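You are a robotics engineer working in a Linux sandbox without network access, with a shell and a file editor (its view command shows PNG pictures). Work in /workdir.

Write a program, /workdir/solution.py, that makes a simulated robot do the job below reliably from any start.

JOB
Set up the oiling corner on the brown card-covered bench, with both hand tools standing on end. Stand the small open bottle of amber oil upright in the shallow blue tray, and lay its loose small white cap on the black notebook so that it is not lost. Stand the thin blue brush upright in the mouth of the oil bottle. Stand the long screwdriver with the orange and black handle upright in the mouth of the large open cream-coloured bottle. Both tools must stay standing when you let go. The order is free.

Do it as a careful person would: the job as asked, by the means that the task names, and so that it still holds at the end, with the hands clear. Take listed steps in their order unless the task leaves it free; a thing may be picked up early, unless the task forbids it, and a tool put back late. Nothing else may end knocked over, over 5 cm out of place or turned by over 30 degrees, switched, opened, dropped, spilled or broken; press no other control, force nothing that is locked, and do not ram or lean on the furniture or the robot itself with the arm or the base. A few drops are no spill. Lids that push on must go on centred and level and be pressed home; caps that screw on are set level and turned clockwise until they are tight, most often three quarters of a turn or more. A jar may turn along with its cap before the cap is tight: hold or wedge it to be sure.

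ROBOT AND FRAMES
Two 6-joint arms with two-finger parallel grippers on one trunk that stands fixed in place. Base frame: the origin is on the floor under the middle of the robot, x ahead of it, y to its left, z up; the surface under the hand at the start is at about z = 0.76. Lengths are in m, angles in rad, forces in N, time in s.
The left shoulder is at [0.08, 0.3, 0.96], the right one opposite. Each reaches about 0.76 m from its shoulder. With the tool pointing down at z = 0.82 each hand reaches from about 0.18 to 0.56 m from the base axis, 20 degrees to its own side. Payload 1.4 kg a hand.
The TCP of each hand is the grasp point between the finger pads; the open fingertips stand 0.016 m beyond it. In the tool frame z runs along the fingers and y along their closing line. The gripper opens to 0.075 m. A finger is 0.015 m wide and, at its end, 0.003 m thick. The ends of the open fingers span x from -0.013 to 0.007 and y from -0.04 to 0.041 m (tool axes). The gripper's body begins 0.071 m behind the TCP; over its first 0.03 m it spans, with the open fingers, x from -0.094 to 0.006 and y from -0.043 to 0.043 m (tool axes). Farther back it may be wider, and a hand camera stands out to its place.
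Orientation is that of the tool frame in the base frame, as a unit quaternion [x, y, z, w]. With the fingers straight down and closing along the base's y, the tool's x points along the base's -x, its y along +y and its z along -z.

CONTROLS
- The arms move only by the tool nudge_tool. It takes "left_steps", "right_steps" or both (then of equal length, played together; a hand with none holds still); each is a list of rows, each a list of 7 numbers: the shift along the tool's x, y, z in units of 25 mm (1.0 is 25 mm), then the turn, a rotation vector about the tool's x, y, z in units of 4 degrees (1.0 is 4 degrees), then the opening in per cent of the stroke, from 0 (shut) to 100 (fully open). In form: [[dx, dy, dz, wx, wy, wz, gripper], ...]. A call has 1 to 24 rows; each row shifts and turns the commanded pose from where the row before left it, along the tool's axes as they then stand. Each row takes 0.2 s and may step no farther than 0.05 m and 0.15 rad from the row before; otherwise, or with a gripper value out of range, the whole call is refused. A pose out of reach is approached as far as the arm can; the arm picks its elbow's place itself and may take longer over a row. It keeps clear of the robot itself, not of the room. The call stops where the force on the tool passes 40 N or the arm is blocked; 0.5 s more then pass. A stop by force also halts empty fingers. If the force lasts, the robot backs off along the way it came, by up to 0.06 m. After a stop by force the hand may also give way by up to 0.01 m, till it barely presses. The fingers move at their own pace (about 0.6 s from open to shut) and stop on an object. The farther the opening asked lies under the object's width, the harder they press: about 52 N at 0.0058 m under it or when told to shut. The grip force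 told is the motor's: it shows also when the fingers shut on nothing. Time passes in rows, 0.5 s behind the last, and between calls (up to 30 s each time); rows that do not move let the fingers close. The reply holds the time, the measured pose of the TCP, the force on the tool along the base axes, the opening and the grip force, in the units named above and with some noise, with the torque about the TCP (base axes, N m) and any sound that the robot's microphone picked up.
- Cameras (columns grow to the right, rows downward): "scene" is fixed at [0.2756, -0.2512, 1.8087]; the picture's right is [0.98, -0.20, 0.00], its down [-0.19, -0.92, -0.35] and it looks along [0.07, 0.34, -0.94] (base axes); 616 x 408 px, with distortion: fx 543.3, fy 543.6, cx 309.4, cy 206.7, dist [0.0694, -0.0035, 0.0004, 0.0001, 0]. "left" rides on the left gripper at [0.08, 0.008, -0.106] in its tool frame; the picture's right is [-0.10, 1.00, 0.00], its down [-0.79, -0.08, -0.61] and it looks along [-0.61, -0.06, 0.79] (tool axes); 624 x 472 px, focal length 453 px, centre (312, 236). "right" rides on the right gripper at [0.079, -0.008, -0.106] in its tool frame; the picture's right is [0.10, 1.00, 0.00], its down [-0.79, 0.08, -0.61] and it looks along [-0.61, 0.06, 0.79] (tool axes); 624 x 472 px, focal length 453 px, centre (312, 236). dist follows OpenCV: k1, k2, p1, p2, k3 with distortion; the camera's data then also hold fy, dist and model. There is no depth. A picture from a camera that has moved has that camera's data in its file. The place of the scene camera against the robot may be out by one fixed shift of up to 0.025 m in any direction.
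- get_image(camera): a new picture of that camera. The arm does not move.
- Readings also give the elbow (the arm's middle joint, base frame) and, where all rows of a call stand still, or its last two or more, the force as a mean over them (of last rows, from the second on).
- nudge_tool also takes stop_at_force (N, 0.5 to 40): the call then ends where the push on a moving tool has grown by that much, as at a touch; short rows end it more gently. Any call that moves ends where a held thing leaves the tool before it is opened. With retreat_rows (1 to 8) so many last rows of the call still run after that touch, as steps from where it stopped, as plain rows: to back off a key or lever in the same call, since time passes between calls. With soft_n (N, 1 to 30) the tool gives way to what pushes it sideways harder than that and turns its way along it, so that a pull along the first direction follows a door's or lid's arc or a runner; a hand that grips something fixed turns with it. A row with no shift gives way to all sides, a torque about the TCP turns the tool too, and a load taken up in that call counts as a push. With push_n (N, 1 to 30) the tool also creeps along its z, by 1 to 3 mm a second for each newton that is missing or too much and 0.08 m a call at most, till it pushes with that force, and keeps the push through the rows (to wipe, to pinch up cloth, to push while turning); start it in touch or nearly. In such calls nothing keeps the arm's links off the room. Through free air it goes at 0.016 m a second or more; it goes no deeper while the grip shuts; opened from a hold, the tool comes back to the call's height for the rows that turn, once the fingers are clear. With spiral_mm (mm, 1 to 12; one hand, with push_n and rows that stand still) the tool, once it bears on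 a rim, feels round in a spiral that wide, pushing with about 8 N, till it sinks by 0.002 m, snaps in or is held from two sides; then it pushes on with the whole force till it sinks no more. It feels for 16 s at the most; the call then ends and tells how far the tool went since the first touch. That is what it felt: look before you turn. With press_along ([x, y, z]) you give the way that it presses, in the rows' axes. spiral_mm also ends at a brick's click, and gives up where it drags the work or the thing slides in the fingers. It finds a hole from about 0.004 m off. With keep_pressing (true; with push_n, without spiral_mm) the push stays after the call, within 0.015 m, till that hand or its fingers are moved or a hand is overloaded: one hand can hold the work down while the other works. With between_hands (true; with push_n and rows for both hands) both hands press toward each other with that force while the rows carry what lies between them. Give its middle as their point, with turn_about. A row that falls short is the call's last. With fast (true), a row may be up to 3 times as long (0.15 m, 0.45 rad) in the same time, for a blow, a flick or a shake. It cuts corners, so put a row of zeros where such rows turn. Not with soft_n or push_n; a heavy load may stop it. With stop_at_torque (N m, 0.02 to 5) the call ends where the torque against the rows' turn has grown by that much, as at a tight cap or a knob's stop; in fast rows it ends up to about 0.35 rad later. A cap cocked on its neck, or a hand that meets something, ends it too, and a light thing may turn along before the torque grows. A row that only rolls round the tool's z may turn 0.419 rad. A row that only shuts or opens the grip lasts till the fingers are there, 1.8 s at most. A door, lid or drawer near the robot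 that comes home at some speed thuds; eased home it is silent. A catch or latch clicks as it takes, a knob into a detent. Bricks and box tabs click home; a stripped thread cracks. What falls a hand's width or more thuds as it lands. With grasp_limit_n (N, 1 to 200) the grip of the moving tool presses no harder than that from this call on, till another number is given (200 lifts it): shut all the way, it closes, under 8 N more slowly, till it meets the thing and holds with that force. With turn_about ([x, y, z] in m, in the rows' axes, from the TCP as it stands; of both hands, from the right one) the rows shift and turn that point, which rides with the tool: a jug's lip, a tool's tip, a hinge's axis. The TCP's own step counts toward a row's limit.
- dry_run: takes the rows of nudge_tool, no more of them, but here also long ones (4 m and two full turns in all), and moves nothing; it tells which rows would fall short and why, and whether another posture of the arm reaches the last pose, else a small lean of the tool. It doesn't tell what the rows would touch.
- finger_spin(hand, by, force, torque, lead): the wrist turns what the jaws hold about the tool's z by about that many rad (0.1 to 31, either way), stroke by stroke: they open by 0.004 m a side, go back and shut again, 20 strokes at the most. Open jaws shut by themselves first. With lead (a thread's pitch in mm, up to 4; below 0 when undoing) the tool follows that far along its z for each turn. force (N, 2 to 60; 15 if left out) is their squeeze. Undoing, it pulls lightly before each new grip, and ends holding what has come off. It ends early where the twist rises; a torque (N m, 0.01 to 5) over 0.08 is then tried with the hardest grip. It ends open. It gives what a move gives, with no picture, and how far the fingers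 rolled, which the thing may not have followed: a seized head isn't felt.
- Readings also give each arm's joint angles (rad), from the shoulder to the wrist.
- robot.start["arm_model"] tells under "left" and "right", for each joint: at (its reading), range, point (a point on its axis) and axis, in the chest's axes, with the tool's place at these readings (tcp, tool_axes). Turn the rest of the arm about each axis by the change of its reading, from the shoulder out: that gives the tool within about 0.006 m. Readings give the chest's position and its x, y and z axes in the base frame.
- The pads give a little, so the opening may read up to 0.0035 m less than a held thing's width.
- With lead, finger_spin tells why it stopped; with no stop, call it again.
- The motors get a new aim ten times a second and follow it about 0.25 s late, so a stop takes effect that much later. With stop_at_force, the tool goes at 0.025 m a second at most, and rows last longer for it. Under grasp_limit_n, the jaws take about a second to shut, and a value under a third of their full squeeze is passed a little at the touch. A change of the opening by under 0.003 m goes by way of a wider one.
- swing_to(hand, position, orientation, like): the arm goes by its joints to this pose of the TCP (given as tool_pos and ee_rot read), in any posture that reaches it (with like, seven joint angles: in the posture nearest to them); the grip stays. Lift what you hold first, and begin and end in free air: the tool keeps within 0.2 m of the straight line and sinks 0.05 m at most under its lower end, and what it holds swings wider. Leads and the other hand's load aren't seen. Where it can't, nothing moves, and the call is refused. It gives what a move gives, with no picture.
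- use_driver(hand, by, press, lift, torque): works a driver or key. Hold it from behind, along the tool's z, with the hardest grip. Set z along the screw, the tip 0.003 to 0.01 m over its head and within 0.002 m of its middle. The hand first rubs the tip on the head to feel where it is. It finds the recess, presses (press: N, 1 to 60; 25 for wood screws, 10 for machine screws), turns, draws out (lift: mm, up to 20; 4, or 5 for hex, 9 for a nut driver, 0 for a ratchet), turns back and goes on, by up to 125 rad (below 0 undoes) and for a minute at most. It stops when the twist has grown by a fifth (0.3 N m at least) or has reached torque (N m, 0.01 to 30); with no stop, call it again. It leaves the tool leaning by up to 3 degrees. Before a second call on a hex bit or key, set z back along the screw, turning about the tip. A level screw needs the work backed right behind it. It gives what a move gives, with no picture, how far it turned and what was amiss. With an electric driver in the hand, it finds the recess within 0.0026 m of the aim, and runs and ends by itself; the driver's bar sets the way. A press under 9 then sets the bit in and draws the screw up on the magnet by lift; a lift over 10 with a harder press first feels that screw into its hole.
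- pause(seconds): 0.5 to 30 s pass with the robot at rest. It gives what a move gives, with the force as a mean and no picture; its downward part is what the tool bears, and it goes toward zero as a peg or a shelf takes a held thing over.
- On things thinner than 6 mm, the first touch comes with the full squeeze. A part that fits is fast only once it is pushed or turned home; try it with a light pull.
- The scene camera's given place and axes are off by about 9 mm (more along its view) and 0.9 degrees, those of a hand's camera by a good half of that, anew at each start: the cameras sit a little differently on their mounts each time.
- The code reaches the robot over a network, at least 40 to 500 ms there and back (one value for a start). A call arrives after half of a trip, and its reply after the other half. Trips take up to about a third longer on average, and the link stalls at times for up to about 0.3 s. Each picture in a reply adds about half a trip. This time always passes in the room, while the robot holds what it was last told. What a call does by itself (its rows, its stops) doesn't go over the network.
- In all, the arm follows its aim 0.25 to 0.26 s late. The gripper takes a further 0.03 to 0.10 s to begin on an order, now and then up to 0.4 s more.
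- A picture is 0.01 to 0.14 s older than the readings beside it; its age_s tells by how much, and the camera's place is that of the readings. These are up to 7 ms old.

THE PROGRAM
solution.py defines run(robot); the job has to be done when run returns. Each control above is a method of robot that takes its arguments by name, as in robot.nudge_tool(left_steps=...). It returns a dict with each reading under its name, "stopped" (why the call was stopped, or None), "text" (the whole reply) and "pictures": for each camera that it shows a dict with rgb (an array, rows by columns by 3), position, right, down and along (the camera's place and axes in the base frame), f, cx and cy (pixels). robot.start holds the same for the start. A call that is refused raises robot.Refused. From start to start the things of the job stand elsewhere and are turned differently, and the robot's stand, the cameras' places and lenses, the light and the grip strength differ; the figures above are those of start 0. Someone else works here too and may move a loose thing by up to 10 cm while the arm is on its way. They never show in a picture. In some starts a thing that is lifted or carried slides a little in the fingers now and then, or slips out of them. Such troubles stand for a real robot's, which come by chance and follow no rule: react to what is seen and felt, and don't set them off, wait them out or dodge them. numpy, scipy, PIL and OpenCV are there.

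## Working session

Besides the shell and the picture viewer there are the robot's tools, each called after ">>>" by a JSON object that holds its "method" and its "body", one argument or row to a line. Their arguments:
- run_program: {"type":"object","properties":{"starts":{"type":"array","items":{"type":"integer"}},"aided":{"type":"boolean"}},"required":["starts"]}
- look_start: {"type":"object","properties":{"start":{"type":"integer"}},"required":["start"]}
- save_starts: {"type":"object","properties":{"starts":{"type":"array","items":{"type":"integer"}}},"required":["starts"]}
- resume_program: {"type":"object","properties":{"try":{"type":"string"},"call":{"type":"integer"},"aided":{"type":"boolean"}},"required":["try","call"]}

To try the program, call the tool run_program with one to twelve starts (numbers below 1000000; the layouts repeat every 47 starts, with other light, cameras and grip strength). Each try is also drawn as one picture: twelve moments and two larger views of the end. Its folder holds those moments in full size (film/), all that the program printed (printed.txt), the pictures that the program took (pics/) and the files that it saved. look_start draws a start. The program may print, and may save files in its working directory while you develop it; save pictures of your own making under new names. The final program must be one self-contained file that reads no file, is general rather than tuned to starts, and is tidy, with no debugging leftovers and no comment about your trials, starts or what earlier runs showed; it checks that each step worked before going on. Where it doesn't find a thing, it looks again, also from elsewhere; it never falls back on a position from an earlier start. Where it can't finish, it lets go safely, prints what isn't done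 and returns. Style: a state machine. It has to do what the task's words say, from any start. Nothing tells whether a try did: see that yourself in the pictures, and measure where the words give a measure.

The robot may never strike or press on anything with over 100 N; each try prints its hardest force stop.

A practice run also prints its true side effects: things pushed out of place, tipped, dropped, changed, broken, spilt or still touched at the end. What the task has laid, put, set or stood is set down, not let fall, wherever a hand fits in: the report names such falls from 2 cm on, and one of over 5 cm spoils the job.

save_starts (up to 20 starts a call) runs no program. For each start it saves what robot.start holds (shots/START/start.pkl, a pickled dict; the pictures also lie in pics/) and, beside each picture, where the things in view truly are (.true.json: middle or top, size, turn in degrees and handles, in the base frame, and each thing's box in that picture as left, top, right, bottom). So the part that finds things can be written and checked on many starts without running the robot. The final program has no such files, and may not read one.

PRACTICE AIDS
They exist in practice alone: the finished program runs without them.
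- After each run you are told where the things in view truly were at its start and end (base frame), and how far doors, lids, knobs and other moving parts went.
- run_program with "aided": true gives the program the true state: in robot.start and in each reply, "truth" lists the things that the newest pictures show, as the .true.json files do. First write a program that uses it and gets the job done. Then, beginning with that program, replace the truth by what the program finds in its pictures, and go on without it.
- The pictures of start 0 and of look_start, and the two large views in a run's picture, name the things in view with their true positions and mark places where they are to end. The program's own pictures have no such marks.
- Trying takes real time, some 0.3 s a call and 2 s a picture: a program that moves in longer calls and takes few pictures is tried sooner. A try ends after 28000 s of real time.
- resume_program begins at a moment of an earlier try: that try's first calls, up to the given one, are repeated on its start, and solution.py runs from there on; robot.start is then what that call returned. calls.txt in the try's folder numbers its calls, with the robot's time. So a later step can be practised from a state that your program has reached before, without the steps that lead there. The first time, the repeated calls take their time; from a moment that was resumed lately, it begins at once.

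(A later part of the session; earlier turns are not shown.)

View /workdir/viz/a.png

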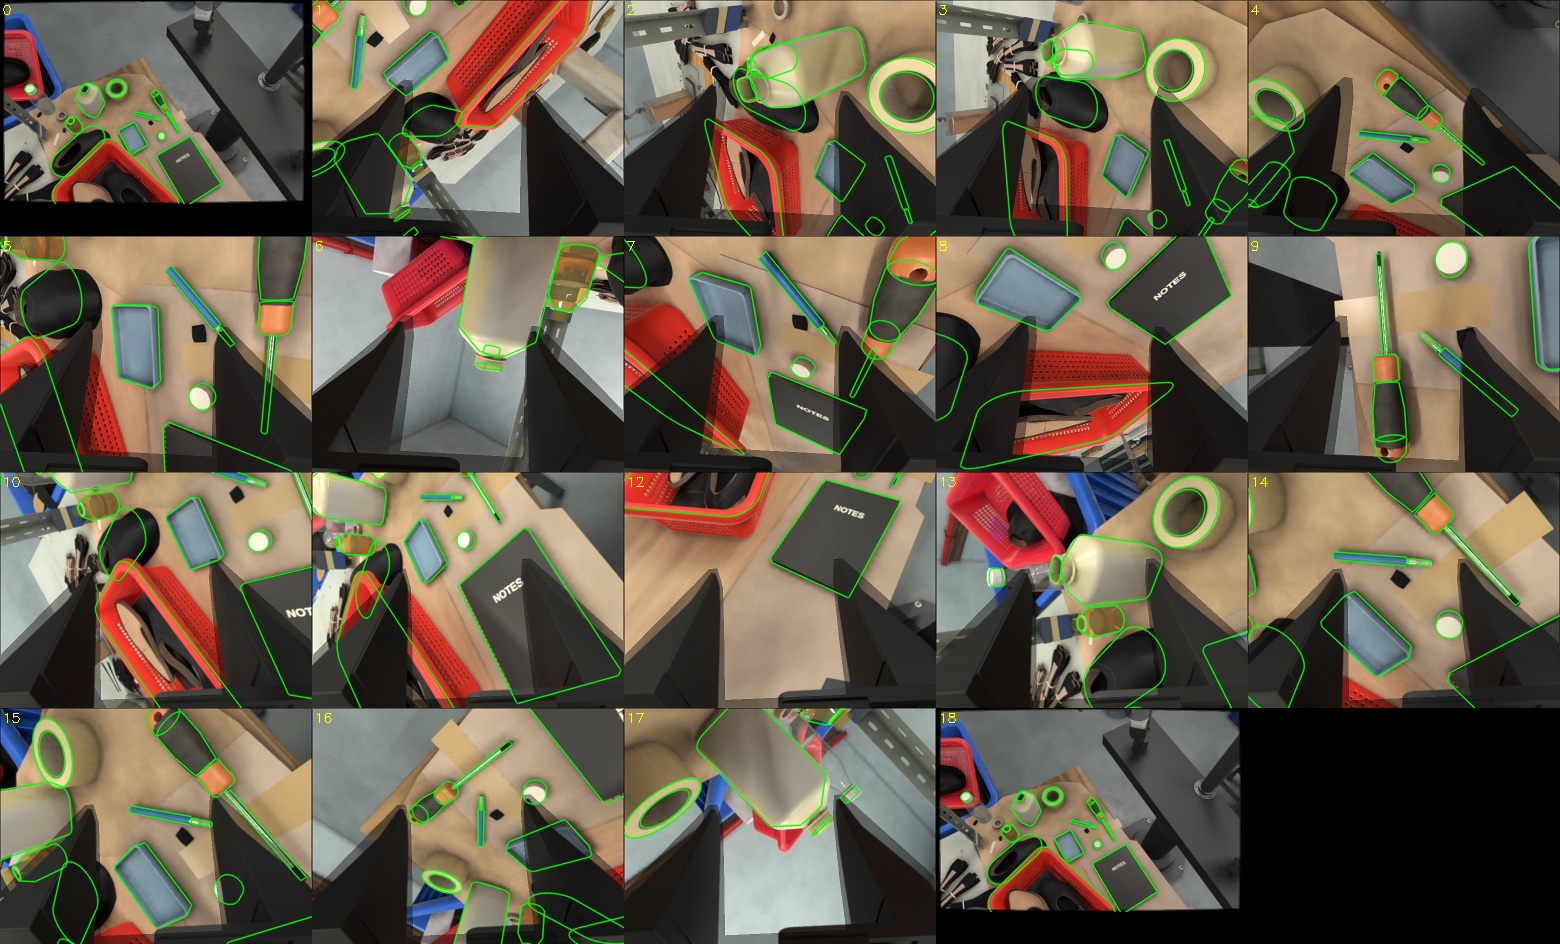

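```bash
cd /workdir; ls -la . src tools runs | head -120; wc -l src/*.py
```

```text
.:
total 60
drwxr-xr-x 10 agent agent 4096 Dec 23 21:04 .
drwxr-xr-x 22 root  root  4096 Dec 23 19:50 ..
drwxr-xr-x  2 agent agent 4096 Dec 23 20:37 __pycache__
drwxr-xr-x  2 agent agent 4096 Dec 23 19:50 pics
drwxr-xr-x 18 agent agent 4096 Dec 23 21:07 runs
drwxr-xr-x 41 agent agent 4096 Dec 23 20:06 shots
-rw-r--r--  1 agent agent 9469 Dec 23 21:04 solution.py
drwxr-xr-x  2 agent agent 4096 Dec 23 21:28 src
drwxr-xr-x  3 agent agent 4096 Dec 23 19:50 start0
drwxr-xr-x  2 agent agent 4096 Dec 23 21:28 tools
drwxr-xr-x  2 agent agent 4096 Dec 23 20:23 viz

runs:
total 72
drwxr-xr-x 18 agent agent 4096 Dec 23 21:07 .
drwxr-xr-x 10 agent agent 4096 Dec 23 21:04 ..
drwxr-xr-x  3 agent agent 4096 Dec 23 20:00 002_start1
drwxr-xr-x  4 agent agent 4096 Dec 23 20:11 004_start0
drwxr-xr-x  4 agent agent 4096 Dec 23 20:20 005_start0
drwxr-xr-x  4 agent agent 4096 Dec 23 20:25 006_start0
drwxr-xr-x  4 agent agent 4096 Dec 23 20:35 007_start0
drwxr-xr-x  4 agent agent 4096 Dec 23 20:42 008_start0
drwxr-xr-x  4 agent agent 4096 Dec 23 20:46 009_start0
drwxr-xr-x  4 agent agent 4096 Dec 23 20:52 010_start0
drwxr-xr-x  4 agent agent 4096 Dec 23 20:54 011_start0
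drwxr-xr-x  4 agent agent 4096 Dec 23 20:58 012_start0
drwxr-xr-x  4 agent agent 4096 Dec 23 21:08 013_start14
drwxr-xr-x  4 agent agent 4096 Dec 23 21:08 013_start21
drwxr-xr-x  4 agent agent 4096 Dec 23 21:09 013_start3
drwxr-xr-x  4 agent agent 4096 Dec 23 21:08 013_start33
drwxr-xr-x  4 agent agent 4096 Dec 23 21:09 013_start36
drwxr-xr-x  4 agent agent 4096 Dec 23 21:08 013_start8

src:
total 56
drwxr-xr-x  2 agent agent  4096 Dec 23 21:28 .
drwxr-xr-x 10 agent agent  4096 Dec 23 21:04 ..
-rw-r--r--  1 agent agent  5641 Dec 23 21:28 a_geometry.py
-rw-r--r--  1 agent agent  6833 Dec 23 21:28 b_shapes.py
-rw-r--r--  1 agent agent 10600 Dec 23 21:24 c_vision.py
-rw-r--r--  1 agent agent 17593 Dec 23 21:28 d_world.py

tools:
total 136
drwxr-xr-x  2 agent agent 4096 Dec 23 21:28 .
drwxr-xr-x 10 agent agent 4096 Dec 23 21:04 ..
-rw-r--r--  1 agent agent 1612 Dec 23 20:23 calib0.py
-rw-r--r--  1 agent agent 2733 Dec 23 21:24 dev.py
-rw-r--r--  1 agent agent  690 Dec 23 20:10 e1.py
-rw-r--r--  1 agent agent 1762 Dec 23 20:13 e2.py
-rw-r--r--  1 agent agent  930 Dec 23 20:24 e3.py
-rw-r--r--  1 agent agent 6012 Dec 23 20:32 e4.py
-rw-r--r--  1 agent agent 3908 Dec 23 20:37 e5.py
-rw-r--r--  1 agent agent 3963 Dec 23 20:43 e6.py
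-rw-r--r--  1 agent agent 4378 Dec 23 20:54 e7.py
-rw-r--r--  1 agent agent 2026 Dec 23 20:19 edge.py
-rw-r--r--  1 agent agent 2506 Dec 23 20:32 expbase.py
-rw-r--r--  1 agent agent 1926 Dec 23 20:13 expcol.py
-rw-r--r--  1 agent agent 2027 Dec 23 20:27 feas.py
-rw-r--r--  1 agent agent 3074 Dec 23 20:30 fing.py
-rw-r--r--  1 agent agent 2009 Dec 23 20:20 fitmodel.py
-rw-r--r--  1 agent agent 3799 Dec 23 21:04 g1.py
-rw-r--r--  1 agent agent 4809 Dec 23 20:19 ident.py
-rw-r--r--  1 agent agent 1843 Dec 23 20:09 kin.py
-rw-r--r--  1 agent agent 1111 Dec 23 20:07 layouts.py
-rw-r--r--  1 agent agent 1507 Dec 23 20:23 m1.py
-rw-r--r--  1 agent agent 1267 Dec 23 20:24 m2.py
-rw-r--r--  1 agent agent  977 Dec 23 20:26 m3.py
-rw-r--r--  1 agent agent 1643 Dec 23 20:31 m4.py
-rw-r--r--  1 agent agent  632 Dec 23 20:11 mont.py
-rw-r--r--  1 agent agent 2307 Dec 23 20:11 ov.py
-rw-r--r--  1 agent agent 1350 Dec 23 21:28 t_ekf.py
-rw-r--r--  1 agent agent 1871 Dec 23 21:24 t_scene.py
-rw-r--r--  1 agent agent  402 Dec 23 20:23 trk.py
-rw-r--r--  1 agent agent 3387 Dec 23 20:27 vk.py
  136 src/a_geometry.py
  118 src/b_shapes.py
  171 src/c_vision.py
  334 src/d_world.py
  759 total
```

```bash
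cd /workdir; cat src/a_geometry.py src/b_shapes.py
```

```text
import copy

import cv2
import numpy as np
from scipy.spatial.transform import Rotation

UP = np.array([0.0, 0.0, 1.0])
BENCH = 0.761


# ---------------------------------------------------------------- geometry

def spin(axis, angle):
    """Rotation matrices about a coordinate axis."""
    angle = np.asarray(angle, float)
    i, j = (axis + 1) % 3, (axis + 2) % 3
    m = np.zeros(angle.shape + (3, 3))
    m[..., axis, axis] = 1
    m[..., i, i] = m[..., j, j] = np.cos(angle)
    m[..., j, i] = np.sin(angle)
    m[..., i, j] = -np.sin(angle)
    return m


def norm(v):
    return np.sqrt(np.sum(np.square(v), axis=-1))


def unit(v):
    return v / np.maximum(norm(v), 1e-12)[..., None]


class Pose:
    """A position and a rotation matrix, or arrays of them."""

    def __init__(self, p=(0.0, 0.0, 0.0), r=np.eye(3)):
        self.p, self.r = np.asarray(p, float), np.asarray(r, float)

    def __matmul__(self, other):
        return Pose(self.p + (self.r @ other.p[..., None])[..., 0], self.r @ other.r)

    def __getitem__(self, index):
        return Pose(self.p[index], self.r[index])

    def inverse(self):
        back = np.swapaxes(self.r, -1, -2)
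        return Pose(-(back @ self.p[..., None])[..., 0], back)

    def to_world(self, points):
        return points @ np.swapaxes(self.r, -1, -2) + self.p[..., None, :]

    def to_local(self, points):
        return (points - self.p[..., None, :]) @ self.r

    def shifted(self, shift):
        return Pose(self.p + shift, self.r)

    def moved(self, step):
        """Shifted by step[:3] and turned about its origin by step[3:], in base axes."""
        return Pose(self.p + step[:3], Rotation.from_rotvec(step[3:]).as_matrix() @ self.r)

    def step_to(self, other):
        return np.r_[other.p - self.p, Rotation.from_matrix(other.r @ self.r.T).as_rotvec()]


# -------------------------------------------------------------- kinematics

SIDE = {"left": 1.0, "right": -1.0}
UPPER_ARM, FOREARM, FOREARM_BEND, WRIST, HAND, CRANK = 0.264, 0.2523, 0.2402, 0.0735, 0.1667, 0.044
JOINT_LOW = np.array([-1.6, -1.2, FOREARM_BEND + 0.25, -1.535, -1.535, -2.059])
JOINT_HIGH = np.array([1.6, 2.059, 3.054, 1.535, 1.535, 2.059])
STROKE = 0.075


def arm_foot(hand):
    return np.array([0.06, 0.3 * SIDE[hand], 0.96])


def forward(hand, q):
    """The TCP's pose and the arm's shoulder, elbow and wrist frames at joint angles q."""
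    yaw = spin(2, q[..., 0])
    shoulder = arm_foot(hand) + 0.02 * yaw[..., 0]
    elbow = shoulder + UPPER_ARM * (yaw @ spin(1, q[..., 1]))[..., 2]
    wrist = elbow + FOREARM * (yaw @ spin(1, q[..., 1] + q[..., 2] - FOREARM_BEND))[..., 2]
    pitch = yaw @ spin(1, q[..., 1:4].sum(-1))
    r = pitch @ spin(0, q[..., 4]) @ spin(2, q[..., 5])
    tcp = wrist + WRIST * pitch[..., 2] + HAND * r[..., 2] + CRANK * r[..., 0]
    return Pose(tcp, r), shoulder, elbow, Pose(wrist, pitch)


def backward(hand, tcp):
    """Joint angles for TCP poses; those out of reach come out beyond the joint limits."""
    d = tcp.p - HAND * tcp.r[..., 2] - CRANK * tcp.r[..., 0] - arm_foot(hand)
    yaw = np.arctan2(d[..., 1], d[..., 0])
    m = spin(2, -yaw) @ tcp.r
    pitch = np.arctan2(m[..., 0, 2], m[..., 2, 2]) % (2 * np.pi)
    out = np.hypot(d[..., 0], d[..., 1]) - 0.02 - WRIST * np.sin(pitch)
    high = d[..., 2] - WRIST * np.cos(pitch)
    cosine = (out ** 2 + high ** 2 - UPPER_ARM ** 2 - FOREARM ** 2) / (2 * UPPER_ARM * FOREARM)
    bend = np.arccos(np.clip(cosine, -1, 1))
    lean = np.arctan2(out, high) - np.arctan2(FOREARM * np.sin(bend), UPPER_ARM + FOREARM * np.cos(bend))
    return np.stack([yaw, lean, bend + FOREARM_BEND, pitch - lean - bend - FOREARM_BEND,
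                     np.arcsin(np.clip(-m[..., 1, 2], -1, 1)), np.arctan2(m[..., 1, 0], m[..., 1, 1])], -1)


def joint_room(q):
    return np.minimum(q - JOINT_LOW, JOINT_HIGH - q).min(-1)


# Balls that cover a finger (x, z, radius, how far the middle lies outside the gap) and the gripper's body.
FINGER_BALLS = np.array([[0.002, 0.010, 0.004, 0.001], [0.002, -0.003, 0.005, 0.002], [-0.011, -0.001, 0.004, 0.002],
                         [0.000, -0.018, 0.007, 0.003], [-0.022, -0.014, 0.005, 0.003], [-0.002, -0.034, 0.009, 0.006],
                         [-0.036, -0.028, 0.007, 0.005], [-0.007, -0.054, 0.014, 0.011], [-0.032, -0.052, 0.014, 0.010],
                         [-0.056, -0.050, 0.012, 0.010], [-0.083, -0.066, 0.014, 0.012]])
BODY_BALLS = np.array([[x, y, -0.084, 0.017] for x in (-0.008, -0.044, -0.08) for y in (-0.028, 0, 0.028)]
                      + [[-0.044, 0, z, 0.033] for z in (-0.115, -0.145, -0.175)]
                      + [[x, 0, -0.121, 0.008] for x in (0.0, 0.02, 0.04, 0.06)] + [[0.088, 0, -0.121, 0.016]])
TIP_BALLS = 6
NO_BALLS = np.zeros((0, 4))


def hand_balls(width):
    """Rows of x, y, z, radius in the tool frame; the first TIP_BALLS are the finger ends."""
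    fingers = [[x, side * (width / 2 + out), z, radius] for x, z, radius, out in FINGER_BALLS for side in (-1, 1)]
    return np.vstack([fingers, BODY_BALLS])


def arm_balls(hand, q, tool_balls):
    """Middles and radii of the balls that cover the tool and the arm."""
    tcp, shoulder, elbow, wrist = forward(hand, q)
    joint = wrist.to_world(np.array([[-0.065, 0, WRIST], [-0.04, 0, WRIST / 2], [0, 0, 0]]))
    links = [elbow + (wrist.p - elbow) * t for t in (0, 0.25, 0.5, 0.75)]
    links += [shoulder + (elbow - shoulder) * t for t in (0.4, 0.7)]
    middles = np.concatenate([tcp.to_world(tool_balls[:, :3]), joint, np.stack(links, -2)], -2)
    return middles, np.r_[tool_balls[:, 3], 0.04, 0.04, 0.045, 0.055, 0.05, 0.045, 0.04, 0.045, 0.045]


# ------------------------------------------------------------------ things

def rounded(length, width, corner, z):
    """Points round a level rectangle with rounded corners."""
    angle = (np.arange(4)[:, None] + np.linspace(0, 1, 9)).ravel() * np.pi / 2
    middles = np.repeat([[1, 1], [-1, 1], [-1, -1], [1, -1]], 9, 0) * [length / 2 - corner, width / 2 - corner]
    return np.c_[middles + corner * np.c_[np.cos(angle), np.sin(angle)], np.full(36, z)]


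def discs(*rings):
    """Points round an upright body, given as (z, diameter) pairs."""
    return np.vstack([rounded(diameter, diameter, diameter / 2, z) for z, diameter in rings])


def rod(*rings):
    """Points round a body along x, given as (x, diameter) pairs."""
    return discs(*rings)[:, [2, 0, 1]]


def slab(*sections):
    """Corners of a body, given as (z, x from, x to, y from, y to) sections."""
    return np.array([[x, y, z] for z, x0, x1, y0, y1 in sections for x in (x0, x1) for y in (y0, y1)])


class Kind:
    """How a thing looks and how much room it takes, in its own frame.

    outlines: (points, tone, samples, grain). The points' convex hull shows as a patch of that tone, with details
        as fine as grain. Tone "all ..." has no edge there, "other" is any edge, "line" a thin bright line.
    sure: the score from which a match counts.    rough: how far the outlines may be from the real ones.
    period: the turn after which it looks the same, 0 if it is round.
    hollow: how far from the origin the first outline's tone may lie.
    blocks: (length, width, corner, top) of upright prisms.    balls: rows of x, y, z, radius.
    rest: the origin's height above what it lies on.    front: outlines count only above this z.
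    """

    def __init__(self, label, outlines, sure, rough=0.0004, period=0.0, hollow=0.0, blocks=(), balls=NO_BALLS,
                 rest=0.0, front=-1.0):
        self.label, self.outlines, self.sure, self.rough = label, outlines, sure, rough
        self.period, self.hollow, self.rest, self.front = period, hollow, rest, front
        self.blocks, self.balls = blocks, np.array(balls)
        self.points = np.vstack([outline[0] for outline in outlines])
        self.middle = (self.points.min(0) + self.points.max(0)) / 2
        self.radius = norm(self.points[:, :2]).max()
        self.grain = min(outline[3] for outline in outlines)


TRAY_FLOOR, NOTEBOOK_TOP, OIL_MOUTH, GLUE_MOUTH = 0.004, 0.013, 0.097, 0.171
BRUSH_END, BRUSH_TIP, DRIVER_TIP = -0.043, 0.068, 0.102

KINDS = {
    "tray": Kind("blue tray", [
        (np.vstack([rounded(0.11, 0.075, 0.0088, z) for z in (0.016, 0.0145)] + [rounded(0.104, 0.068, 0.004, 0)]),
         "slate", 60, 0.004)],
        0.6, period=np.pi, hollow=0.03, blocks=[(0.11, 0.075, 0.008, 0.016)]),
    "basket": Kind("basket", [(rounded(0.36, 0.28, 0.045, 0.104), "red", 48, 0.009)],
                   0.45, 0.004, np.pi, 0.14, [(0.36, 0.28, 0.04, 0.107)]),
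    "notebook": Kind("notebook", [
        (np.vstack([rounded(0.153, 0.21, 0.002, z) for z in (0, 0.013)]), "black", 56, 0.007),
        (rounded(0.115, 0.17, 0.002, 0.013), "all black", 16, 0.007)],
        0.68, 0.0015, np.pi, 0.02, [(0.155, 0.21, 0.002, NOTEBOOK_TOP)]),
    "glue": Kind("cream bottle", [
        (rounded(0.031, 0.024, 0.009, GLUE_MOUTH), "darker", 32, 0.002),
        (np.vstack([rounded(0.088, 0.07, 0.02, z) for z in (0.006, 0.128)] + [discs((0.152, 0.036))]),
         "other", 40, 0.003),
        (rounded(0.07, 0.055, 0.02, 0.138), "all cream", 20, 0.003)],
        0.7, period=np.pi,
        blocks=[(0.088, 0.07, 0.02, 0.138), (0.062, 0.054, 0.025, 0.148), (0.039, 0.039, 0.0195, GLUE_MOUTH)],
        balls=[[x, 0, z, 0.041] for x in (-0.009, 0.009) for z in (0.036, 0.07, 0.105)] + [[0, 0, 0.15, 0.022]]),
    "oil": Kind("oil bottle", [
        (discs((0.05, 0.038)), "all amber", 20, 0.002),
        (discs((0.083, 0.025)), "line", 32, 0.002),
        (discs((0, 0.046), (0.004, 0.052), (0.062, 0.052), (0.082, 0.028)), "amber", 36, 0.003)],
        0.4, hollow=0.015, blocks=[(0.052, 0.052, 0.026, 0.07), (0.028, 0.028, 0.014, OIL_MOUTH)],
        balls=[[0, 0, 0.024, 0.029], [0, 0, 0.05, 0.029], [0, 0, 0.082, 0.016]]),
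    "cap": Kind("white cap", [
        (discs((0.014, 0.027), (0.012, 0.028), (0, 0.028)), "white", 36, 0.0025),
        (discs((0.014, 0.014)), "all white", 10, 0.0025)],
        0.65, blocks=[(0.028, 0.028, 0.014, 0.014)], balls=[[0, 0, 0.007, 0.014]]),
    "screwdriver": Kind("screwdriver", [
        (rod((-0.025, 0.025), (-0.003, 0.025), (0.001, 0.02)), "orange", 28, 0.003),
        (rod((-0.102, 0.02), (-0.097, 0.029), (-0.085, 0.032)), "orange", 20, 0.003),
        (rod((-0.08, 0.032), (-0.055, 0.032), (-0.028, 0.024)), "black", 28, 0.003),
        (rod((0.004, 0.0055), (0.102, 0.0055)), "other", 32, 0.0025)],
        0.5, period=2 * np.pi, hollow=0.014, rest=0.015,
        balls=[[x, 0, 0, 0.017] for x in np.linspace(-0.086, -0.012, 6)]
        + [[x, 0, 0, 0.005] for x in np.linspace(0.012, 0.098, 8)]),
    "brush": Kind("blue brush", [
        (rod((BRUSH_END, 0.009), (0.043, 0.009)), "blue", 64, 0.0025),
        (rod((0.047, 0.006), (BRUSH_TIP, 0.005)), "other", 16, 0.002),
        (rod((0.049, 0.001), (0.062, 0.001)), "all grey", 8, 0.002)],
        0.55, period=2 * np.pi, rest=0.0045, balls=[[x, 0, 0, 0.0055] for x in np.linspace(-0.039, 0.064, 10)]),
    "tape": Kind("tape roll", [
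        (discs((0.044, 0.086)), "cream", 24, 0.004), (discs((0.044, 0.056)), "darker", 24, 0.004),
        (discs((0.044, 0.072)), "all cream", 12, 0.004)],
        0.55, 0.001, hollow=0.036, blocks=[(0.086, 0.086, 0.043, 0.044)]),
    "shoe": Kind("shoe", [
        (rounded(0.235, 0.1, 0.05, 0.025), "black", 48, 0.01),
        (rounded(0.18, 0.05, 0.025, 0.04), "all black", 16, 0.01)],
        0.55, 0.008, np.pi, 0.02, [(0.24, 0.105, 0.05, 0.07)]),
    "water": Kind("water bottle", [
        (discs((0.192, 0.033), (0.178, 0.033)), "brighter", 24, 0.003),
        (discs((0.192, 0.022)), "all white", 16, 0.003)],
        0.85, 0.002, blocks=[(0.066, 0.066, 0.033, 0.17), (0.04, 0.04, 0.02, 0.192)]),
}
FINGER_END = [(0.016, -0.004, 0.0072, 0.0, 0.0028), (-0.012, -0.0296, 0.0072, 0.0007, 0.0079)]
FINGERS = Kind("open fingers", [((slab(*FINGER_END) + [0, STROKE / 2, 0]) * [1, side, 1], "darker", 60, 0.001)
                                for side in (-1, 1)], 0.8, 0.0002, front=-0.006)


def gripper_hulls(width):
    """Convex bodies, in the tool frame, that hide part of the hand's own picture."""
    finger = slab((0.018, -0.006, 0.009, -0.001, 0.004), (-0.012, -0.033, 0.009, -0.001, 0.01),
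                  (-0.065, -0.09, 0.009, 0.002, 0.03))
    return [(finger + [0, width / 2, 0]) * [1, side, 1] for side in (-1, 1)] + [
        slab((-0.066, -0.09, 0.009, -0.05, 0.05), (-0.08, -0.09, 0.009, -0.05, 0.05))]
```

```bash
cd /workdir; cat src/c_vision.py
```

```text
# ------------------------------------------------------------------ vision

def ramp(value, low, high):
    """0 at low, 1 at high."""
    return np.clip((value - low) / (high - low), 0, 1)


def sample(image, pixels):
    """The image's values at pixels of any shape."""
    flat = np.clip(pixels, -9, 9999).astype(np.float32).reshape(-1, 2)
    rows = np.concatenate([flat, np.zeros((-len(flat) % 512 or 512, 2), np.float32)]).reshape(-1, 512, 2)
    values = cv2.remap(image, rows, None, cv2.INTER_LINEAR, borderMode=cv2.BORDER_REPLICATE)
    return values.reshape((-1,) + image.shape[2:])[:len(flat)].reshape(pixels.shape[:-1] + image.shape[2:])


def camera_of(picture):
    u, _, v = np.linalg.svd(np.stack([picture["right"], picture["down"], picture["along"]], 1))
    return Pose(picture["position"], u @ v)


class View:
    """One picture, freed of distortion, with maps of how far each pixel has each tone."""

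    def __init__(self, picture, camera):
        self.camera, self.focal = camera, picture["f"]
        self.lens = np.array([[picture["f"], 0, picture["cx"] - 0.5],
                              [0, picture.get("fy", picture["f"]), picture["cy"] - 0.5], [0, 0, 1]])
        image = np.asarray(picture["rgb"], np.float32)
        inside = np.ones(image.shape[:2], np.float32)
        if "dist" in picture:
            image, inside = (cv2.undistort(i, self.lens, np.array(picture["dist"], float)) for i in (image, inside))
        self.open = cv2.erode((inside > 0.99).astype(np.float32), np.ones((5, 5)), borderValue=0)
        self.image = cv2.GaussianBlur(image, (0, 0), 0.7)
        self.log = np.log(self.image + 10)
        light = self.log.mean(2)
        self.tones = {"brighter": light / 0.3, "darker": -light / 0.3}
        self.hidden = lambda points: np.zeros(len(points), bool)

    def project(self, points):
        local = self.camera.to_local(points) @ self.lens.T
        return local[..., :2] / np.maximum(local[..., 2:], 1e-3)

    def pixel_size(self, point):
        return max(self.camera.to_local(point[None])[0, 2], 0.03) / self.focal

    def cover(self, points):
        """Leave out what lies behind a convex body."""
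        ahead = points[self.camera.to_local(points)[:, 2] > 0.01]
        if len(ahead) > 2:
            cv2.fillConvexPoly(self.open, cv2.convexHull(self.project(ahead).round().astype(np.int32)), 0)

    def judge_tones(self, earlier):
        """Make the tone maps, judged against the bench card's colour, and return that colour."""
        x, y = np.meshgrid(np.arange(0.2, 0.7, 0.005), np.arange(-0.35, 0.3, 0.005))
        pixels = self.project(np.c_[x.ravel(), y.ravel(), np.full(x.size, BENCH)])
        colours = sample(self.log, pixels)[sample(self.open, pixels) > 0.5]
        warm = colours[(np.abs(np.diff(colours) + 0.23) < 0.2).all(1) & (colours[:, 1] > np.log(55))]
        card = np.log([180.0, 153.0, 128.0]) if earlier is None else earlier
        if len(warm) > 150:
            colour = np.median(warm, 0)
            card = colour if earlier is None else (colour + card + (colour - card).mean()) / 2
        red, green, blue = np.moveaxis(self.log - card.astype(np.float32), -1, 0)
        light, a, b = (red + green + blue) / 3, green - red, blue - green
        self.tones.update(
            slate=ramp(a + b, 0.2, 0.5) * ramp(light, -0.9, -0.6) * ramp(a + b, 1.5, 1.2),
            blue=ramp(a + b, 0.3, 0.8) * ramp(light, -1.1, -0.8),
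            black=ramp(light, -0.2, -0.5) * ramp(a, -0.15, 0),
            white=np.maximum(ramp(a + b, 0.12, 0.24) * ramp(light, -0.25, 0), ramp(light, 0.2, 0.4)),
            grey=ramp(a + b, 0.02, 0.17) * ramp(a + b, 0.5, 0.35),
            cream=ramp(a, 0.03, 0.09) * ramp(light, -0.5, -0.25) * ramp(b, 0.14, 0.07),
            amber=ramp(b, -0.06, -0.2) * ramp(a, -0.2, -0.1) * ramp(light, 0.25, 0.05),
            orange=ramp(a, -0.06, -0.18) * ramp(b, -0.03, -0.1) * ramp(a, -0.8, -0.6),
            red=ramp(a, -0.4, -0.8))
        return card

    def contrast(self, tone, inner, outer):
        """About 1 where an outline of this tone passes between the inner and the outer pixel."""
        if tone.startswith("all "):
            return sample(self.tones[tone[4:]], (inner + outer) / 2)
        if tone == "other":
            return norm(sample(self.log, inner) - sample(self.log, outer)) / 0.4
        if tone == "line":
            sides = [sample(self.tones["brighter"], p + (p - other) / 4) for p, other in ((inner, outer), (outer, inner))]
            return 1.5 * (sample(self.tones["brighter"], (inner + outer) / 2) - 0.7 * np.maximum(*sides)
                          - 0.3 * np.minimum(*sides))
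        return sample(self.tones[tone], inner) - sample(self.tones[tone], outer)

    def contours(self, kind, pose, share=1.0):
        """For each outline: tone, grain, unhidden points along it in the thing's frame, their normals in the picture."""
        for points, tone, count, grain in kind.outlines:
            placed = pose.to_world(points)
            pixels, depth = self.project(placed), np.maximum(self.camera.to_local(placed)[:, 2], 1e-3)
            first = cv2.convexHull(pixels.astype(np.float32), returnPoints=False)[:, 0]
            second = np.roll(first, -1)
            sides = pixels[second] - pixels[first]
            ends = np.r_[0, np.cumsum(norm(sides) + 1e-9)]
            places = (np.arange(int(count * share)) + 0.5) / int(count * share) * ends[-1]
            k = np.searchsorted(ends, places) - 1
            first, second, t = first[k], second[k], (places - ends[k]) / np.diff(ends)[k]
            t = (t * depth[first] / (t * depth[first] + (1 - t) * depth[second]))[:, None]
            edge = points[first] * (1 - t) + points[second] * t
            keep = (edge[:, 2] > kind.front) & ~self.hidden(pose.to_world(edge))
            yield tone, max(grain, 1.4 * self.pixel_size(pose.p)), edge[keep], unit(sides[k, ::-1] * [1, -1])[keep]

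    def scores(self, kind, pose, shifts, share=1.0):
        """How well a thing matches at each shift of a pose (about 0 to 1), and how much of it is in sight."""
        moves = (shifts @ self.camera.r @ self.lens.T).astype(np.float32)[:, None]
        total = seen = 0
        for tone, grain, edge, normals in self.contours(kind, pose, share):
            local, across = self.camera.to_local(pose.to_world(edge)), np.c_[normals, np.zeros(len(edge))] * grain
            inner, outer = (((local + side * across) @ self.lens.T).astype(np.float32) + moves for side in (-1, 1))
            inner, outer = (p[..., :2] / np.maximum(p[..., 2:], 1e-3) for p in (inner, outer))
            shown = sample(self.open, outer) * sample(self.open, inner)
            total = total + (np.clip(self.contrast(tone, inner, outer), -0.5, 1) * shown).sum(1)
            seen = seen + shown.sum(1)
        whole = share * sum(outline[2] for outline in kind.outlines)
        return total / np.maximum(seen, 0.45 * whole), seen / whole

    def search(self, kind, pose, reach, swing, axes=np.eye(3), allowed=None):
        """The best match within reach along the first two axes and within swing about the third: score, pose."""
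        size = self.pixel_size(pose.p)
        step = max(kind.grain, 1.4 * size)
        a, b = np.meshgrid(*(np.arange(-(r // step), r // step + 1) * step for r in np.broadcast_to(reach, 2)))
        shifts = np.c_[a.ravel(), b.ravel()] @ axes[:, :2].T
        if allowed is not None:
            shifts = shifts[allowed(pose.p + shifts)]
        if len(shifts) > 4000:
            points, tone = kind.outlines[0][:2]
            window = np.ones((2 * min(int((kind.hollow + step) / size), 100) + 1,) * 2)
            near = cv2.dilate(self.tones[tone.replace("all ", "")] * self.open, window)
            near = sample(near, self.project(pose.to_world(points.mean(0)[None] * UP) + shifts))
            shifts = shifts[near > 0.4] if tone.replace("all ", "") not in ("darker", "brighter") else shifts
        turn = 2 * step / kind.radius
        turns = min(swing, kind.period / 2 + turn / 2 * (kind.period > 0)) // turn
        rough = []
        for angle in np.arange(-turns, turns + 1) * turn if len(shifts) else []:
            turned = pose.moved(np.r_[0, 0, 0, axes[:, 2] * angle])
            scores = self.scores(kind, turned, shifts, 0.4 if len(shifts) > 300 else 1.0)[0]
            rough += [(scores[k], turned.shifted(shifts[k])) for k in np.argsort(-scores)[:3]]
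        close = np.array([[i, j, 0] for i in range(-2, 3) for j in range(-2, 3)]) @ axes.T * step / 2
        best = (0.0, pose)
        for _, match in sorted(rough, key=lambda item: -item[0])[:8]:
            scores = self.scores(kind, match, close)[0]
            best = max(best, (float(scores.max()), match.shifted(close[scores.argmax()])), key=lambda item: item[0])
        return best

    def edges(self, kind, pose, reach):
        """Points of the outlines, their normals, and the pixels where they are seen, within reach grains."""
        found = []
        for tone, grain, edge, normals in self.contours(kind, pose):
            if tone.startswith("all ") or not len(edge):
                continue
            wide = grain / self.pixel_size(pose.p)
            far = max(reach * wide, 2.0)
            steps, normal = np.arange(-far - 0.5, far + 0.75, 0.5), normals[:, None]
            pixels = self.project(pose.to_world(edge))[:, None] + steps[:, None] * normal
            wide = wide if tone == "line" else min(wide, 3.0)
            fits = self.contrast(tone, pixels - wide * normal, pixels + wide * normal)
            sharp = fits if tone == "line" else norm(sample(self.image, pixels + 0.75 * normal)
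                                                     - sample(self.image, pixels - 0.75 * normal))
            sharp = cv2.GaussianBlur(sharp.astype(np.float32), (0, 1), wide * 0.6 if tone == "line" else 0.5)
            peak = (sharp[:, 1:-1] >= sharp[:, :-2]) & (sharp[:, 1:-1] > sharp[:, 2:]) & (fits[:, 1:-1] > 0.2)
            strength = peak * (sharp * np.minimum(fits, 0.7) * np.exp(-0.5 * (steps / far) ** 2))[:, 1:-1]
            i, k = np.arange(len(edge)), strength.argmax(1) + 1
            before, at, after = sharp[i, k - 1], sharp[i, k], sharp[i, k + 1]
            fine = 0.25 * (before - after) / np.minimum(before - 2 * at + after, -1e-9)
            keep = (strength.max(1) > 0) & (sample(self.open, pixels[i, k]) > 0.99)
            found.append((edge[keep], normals[keep], (pixels[i, k] + fine[:, None] * normals)[keep]))
        return [np.concatenate(part) for part in zip(*found)] if found else [np.zeros((0, n)) for n in (3, 2, 2)]
```

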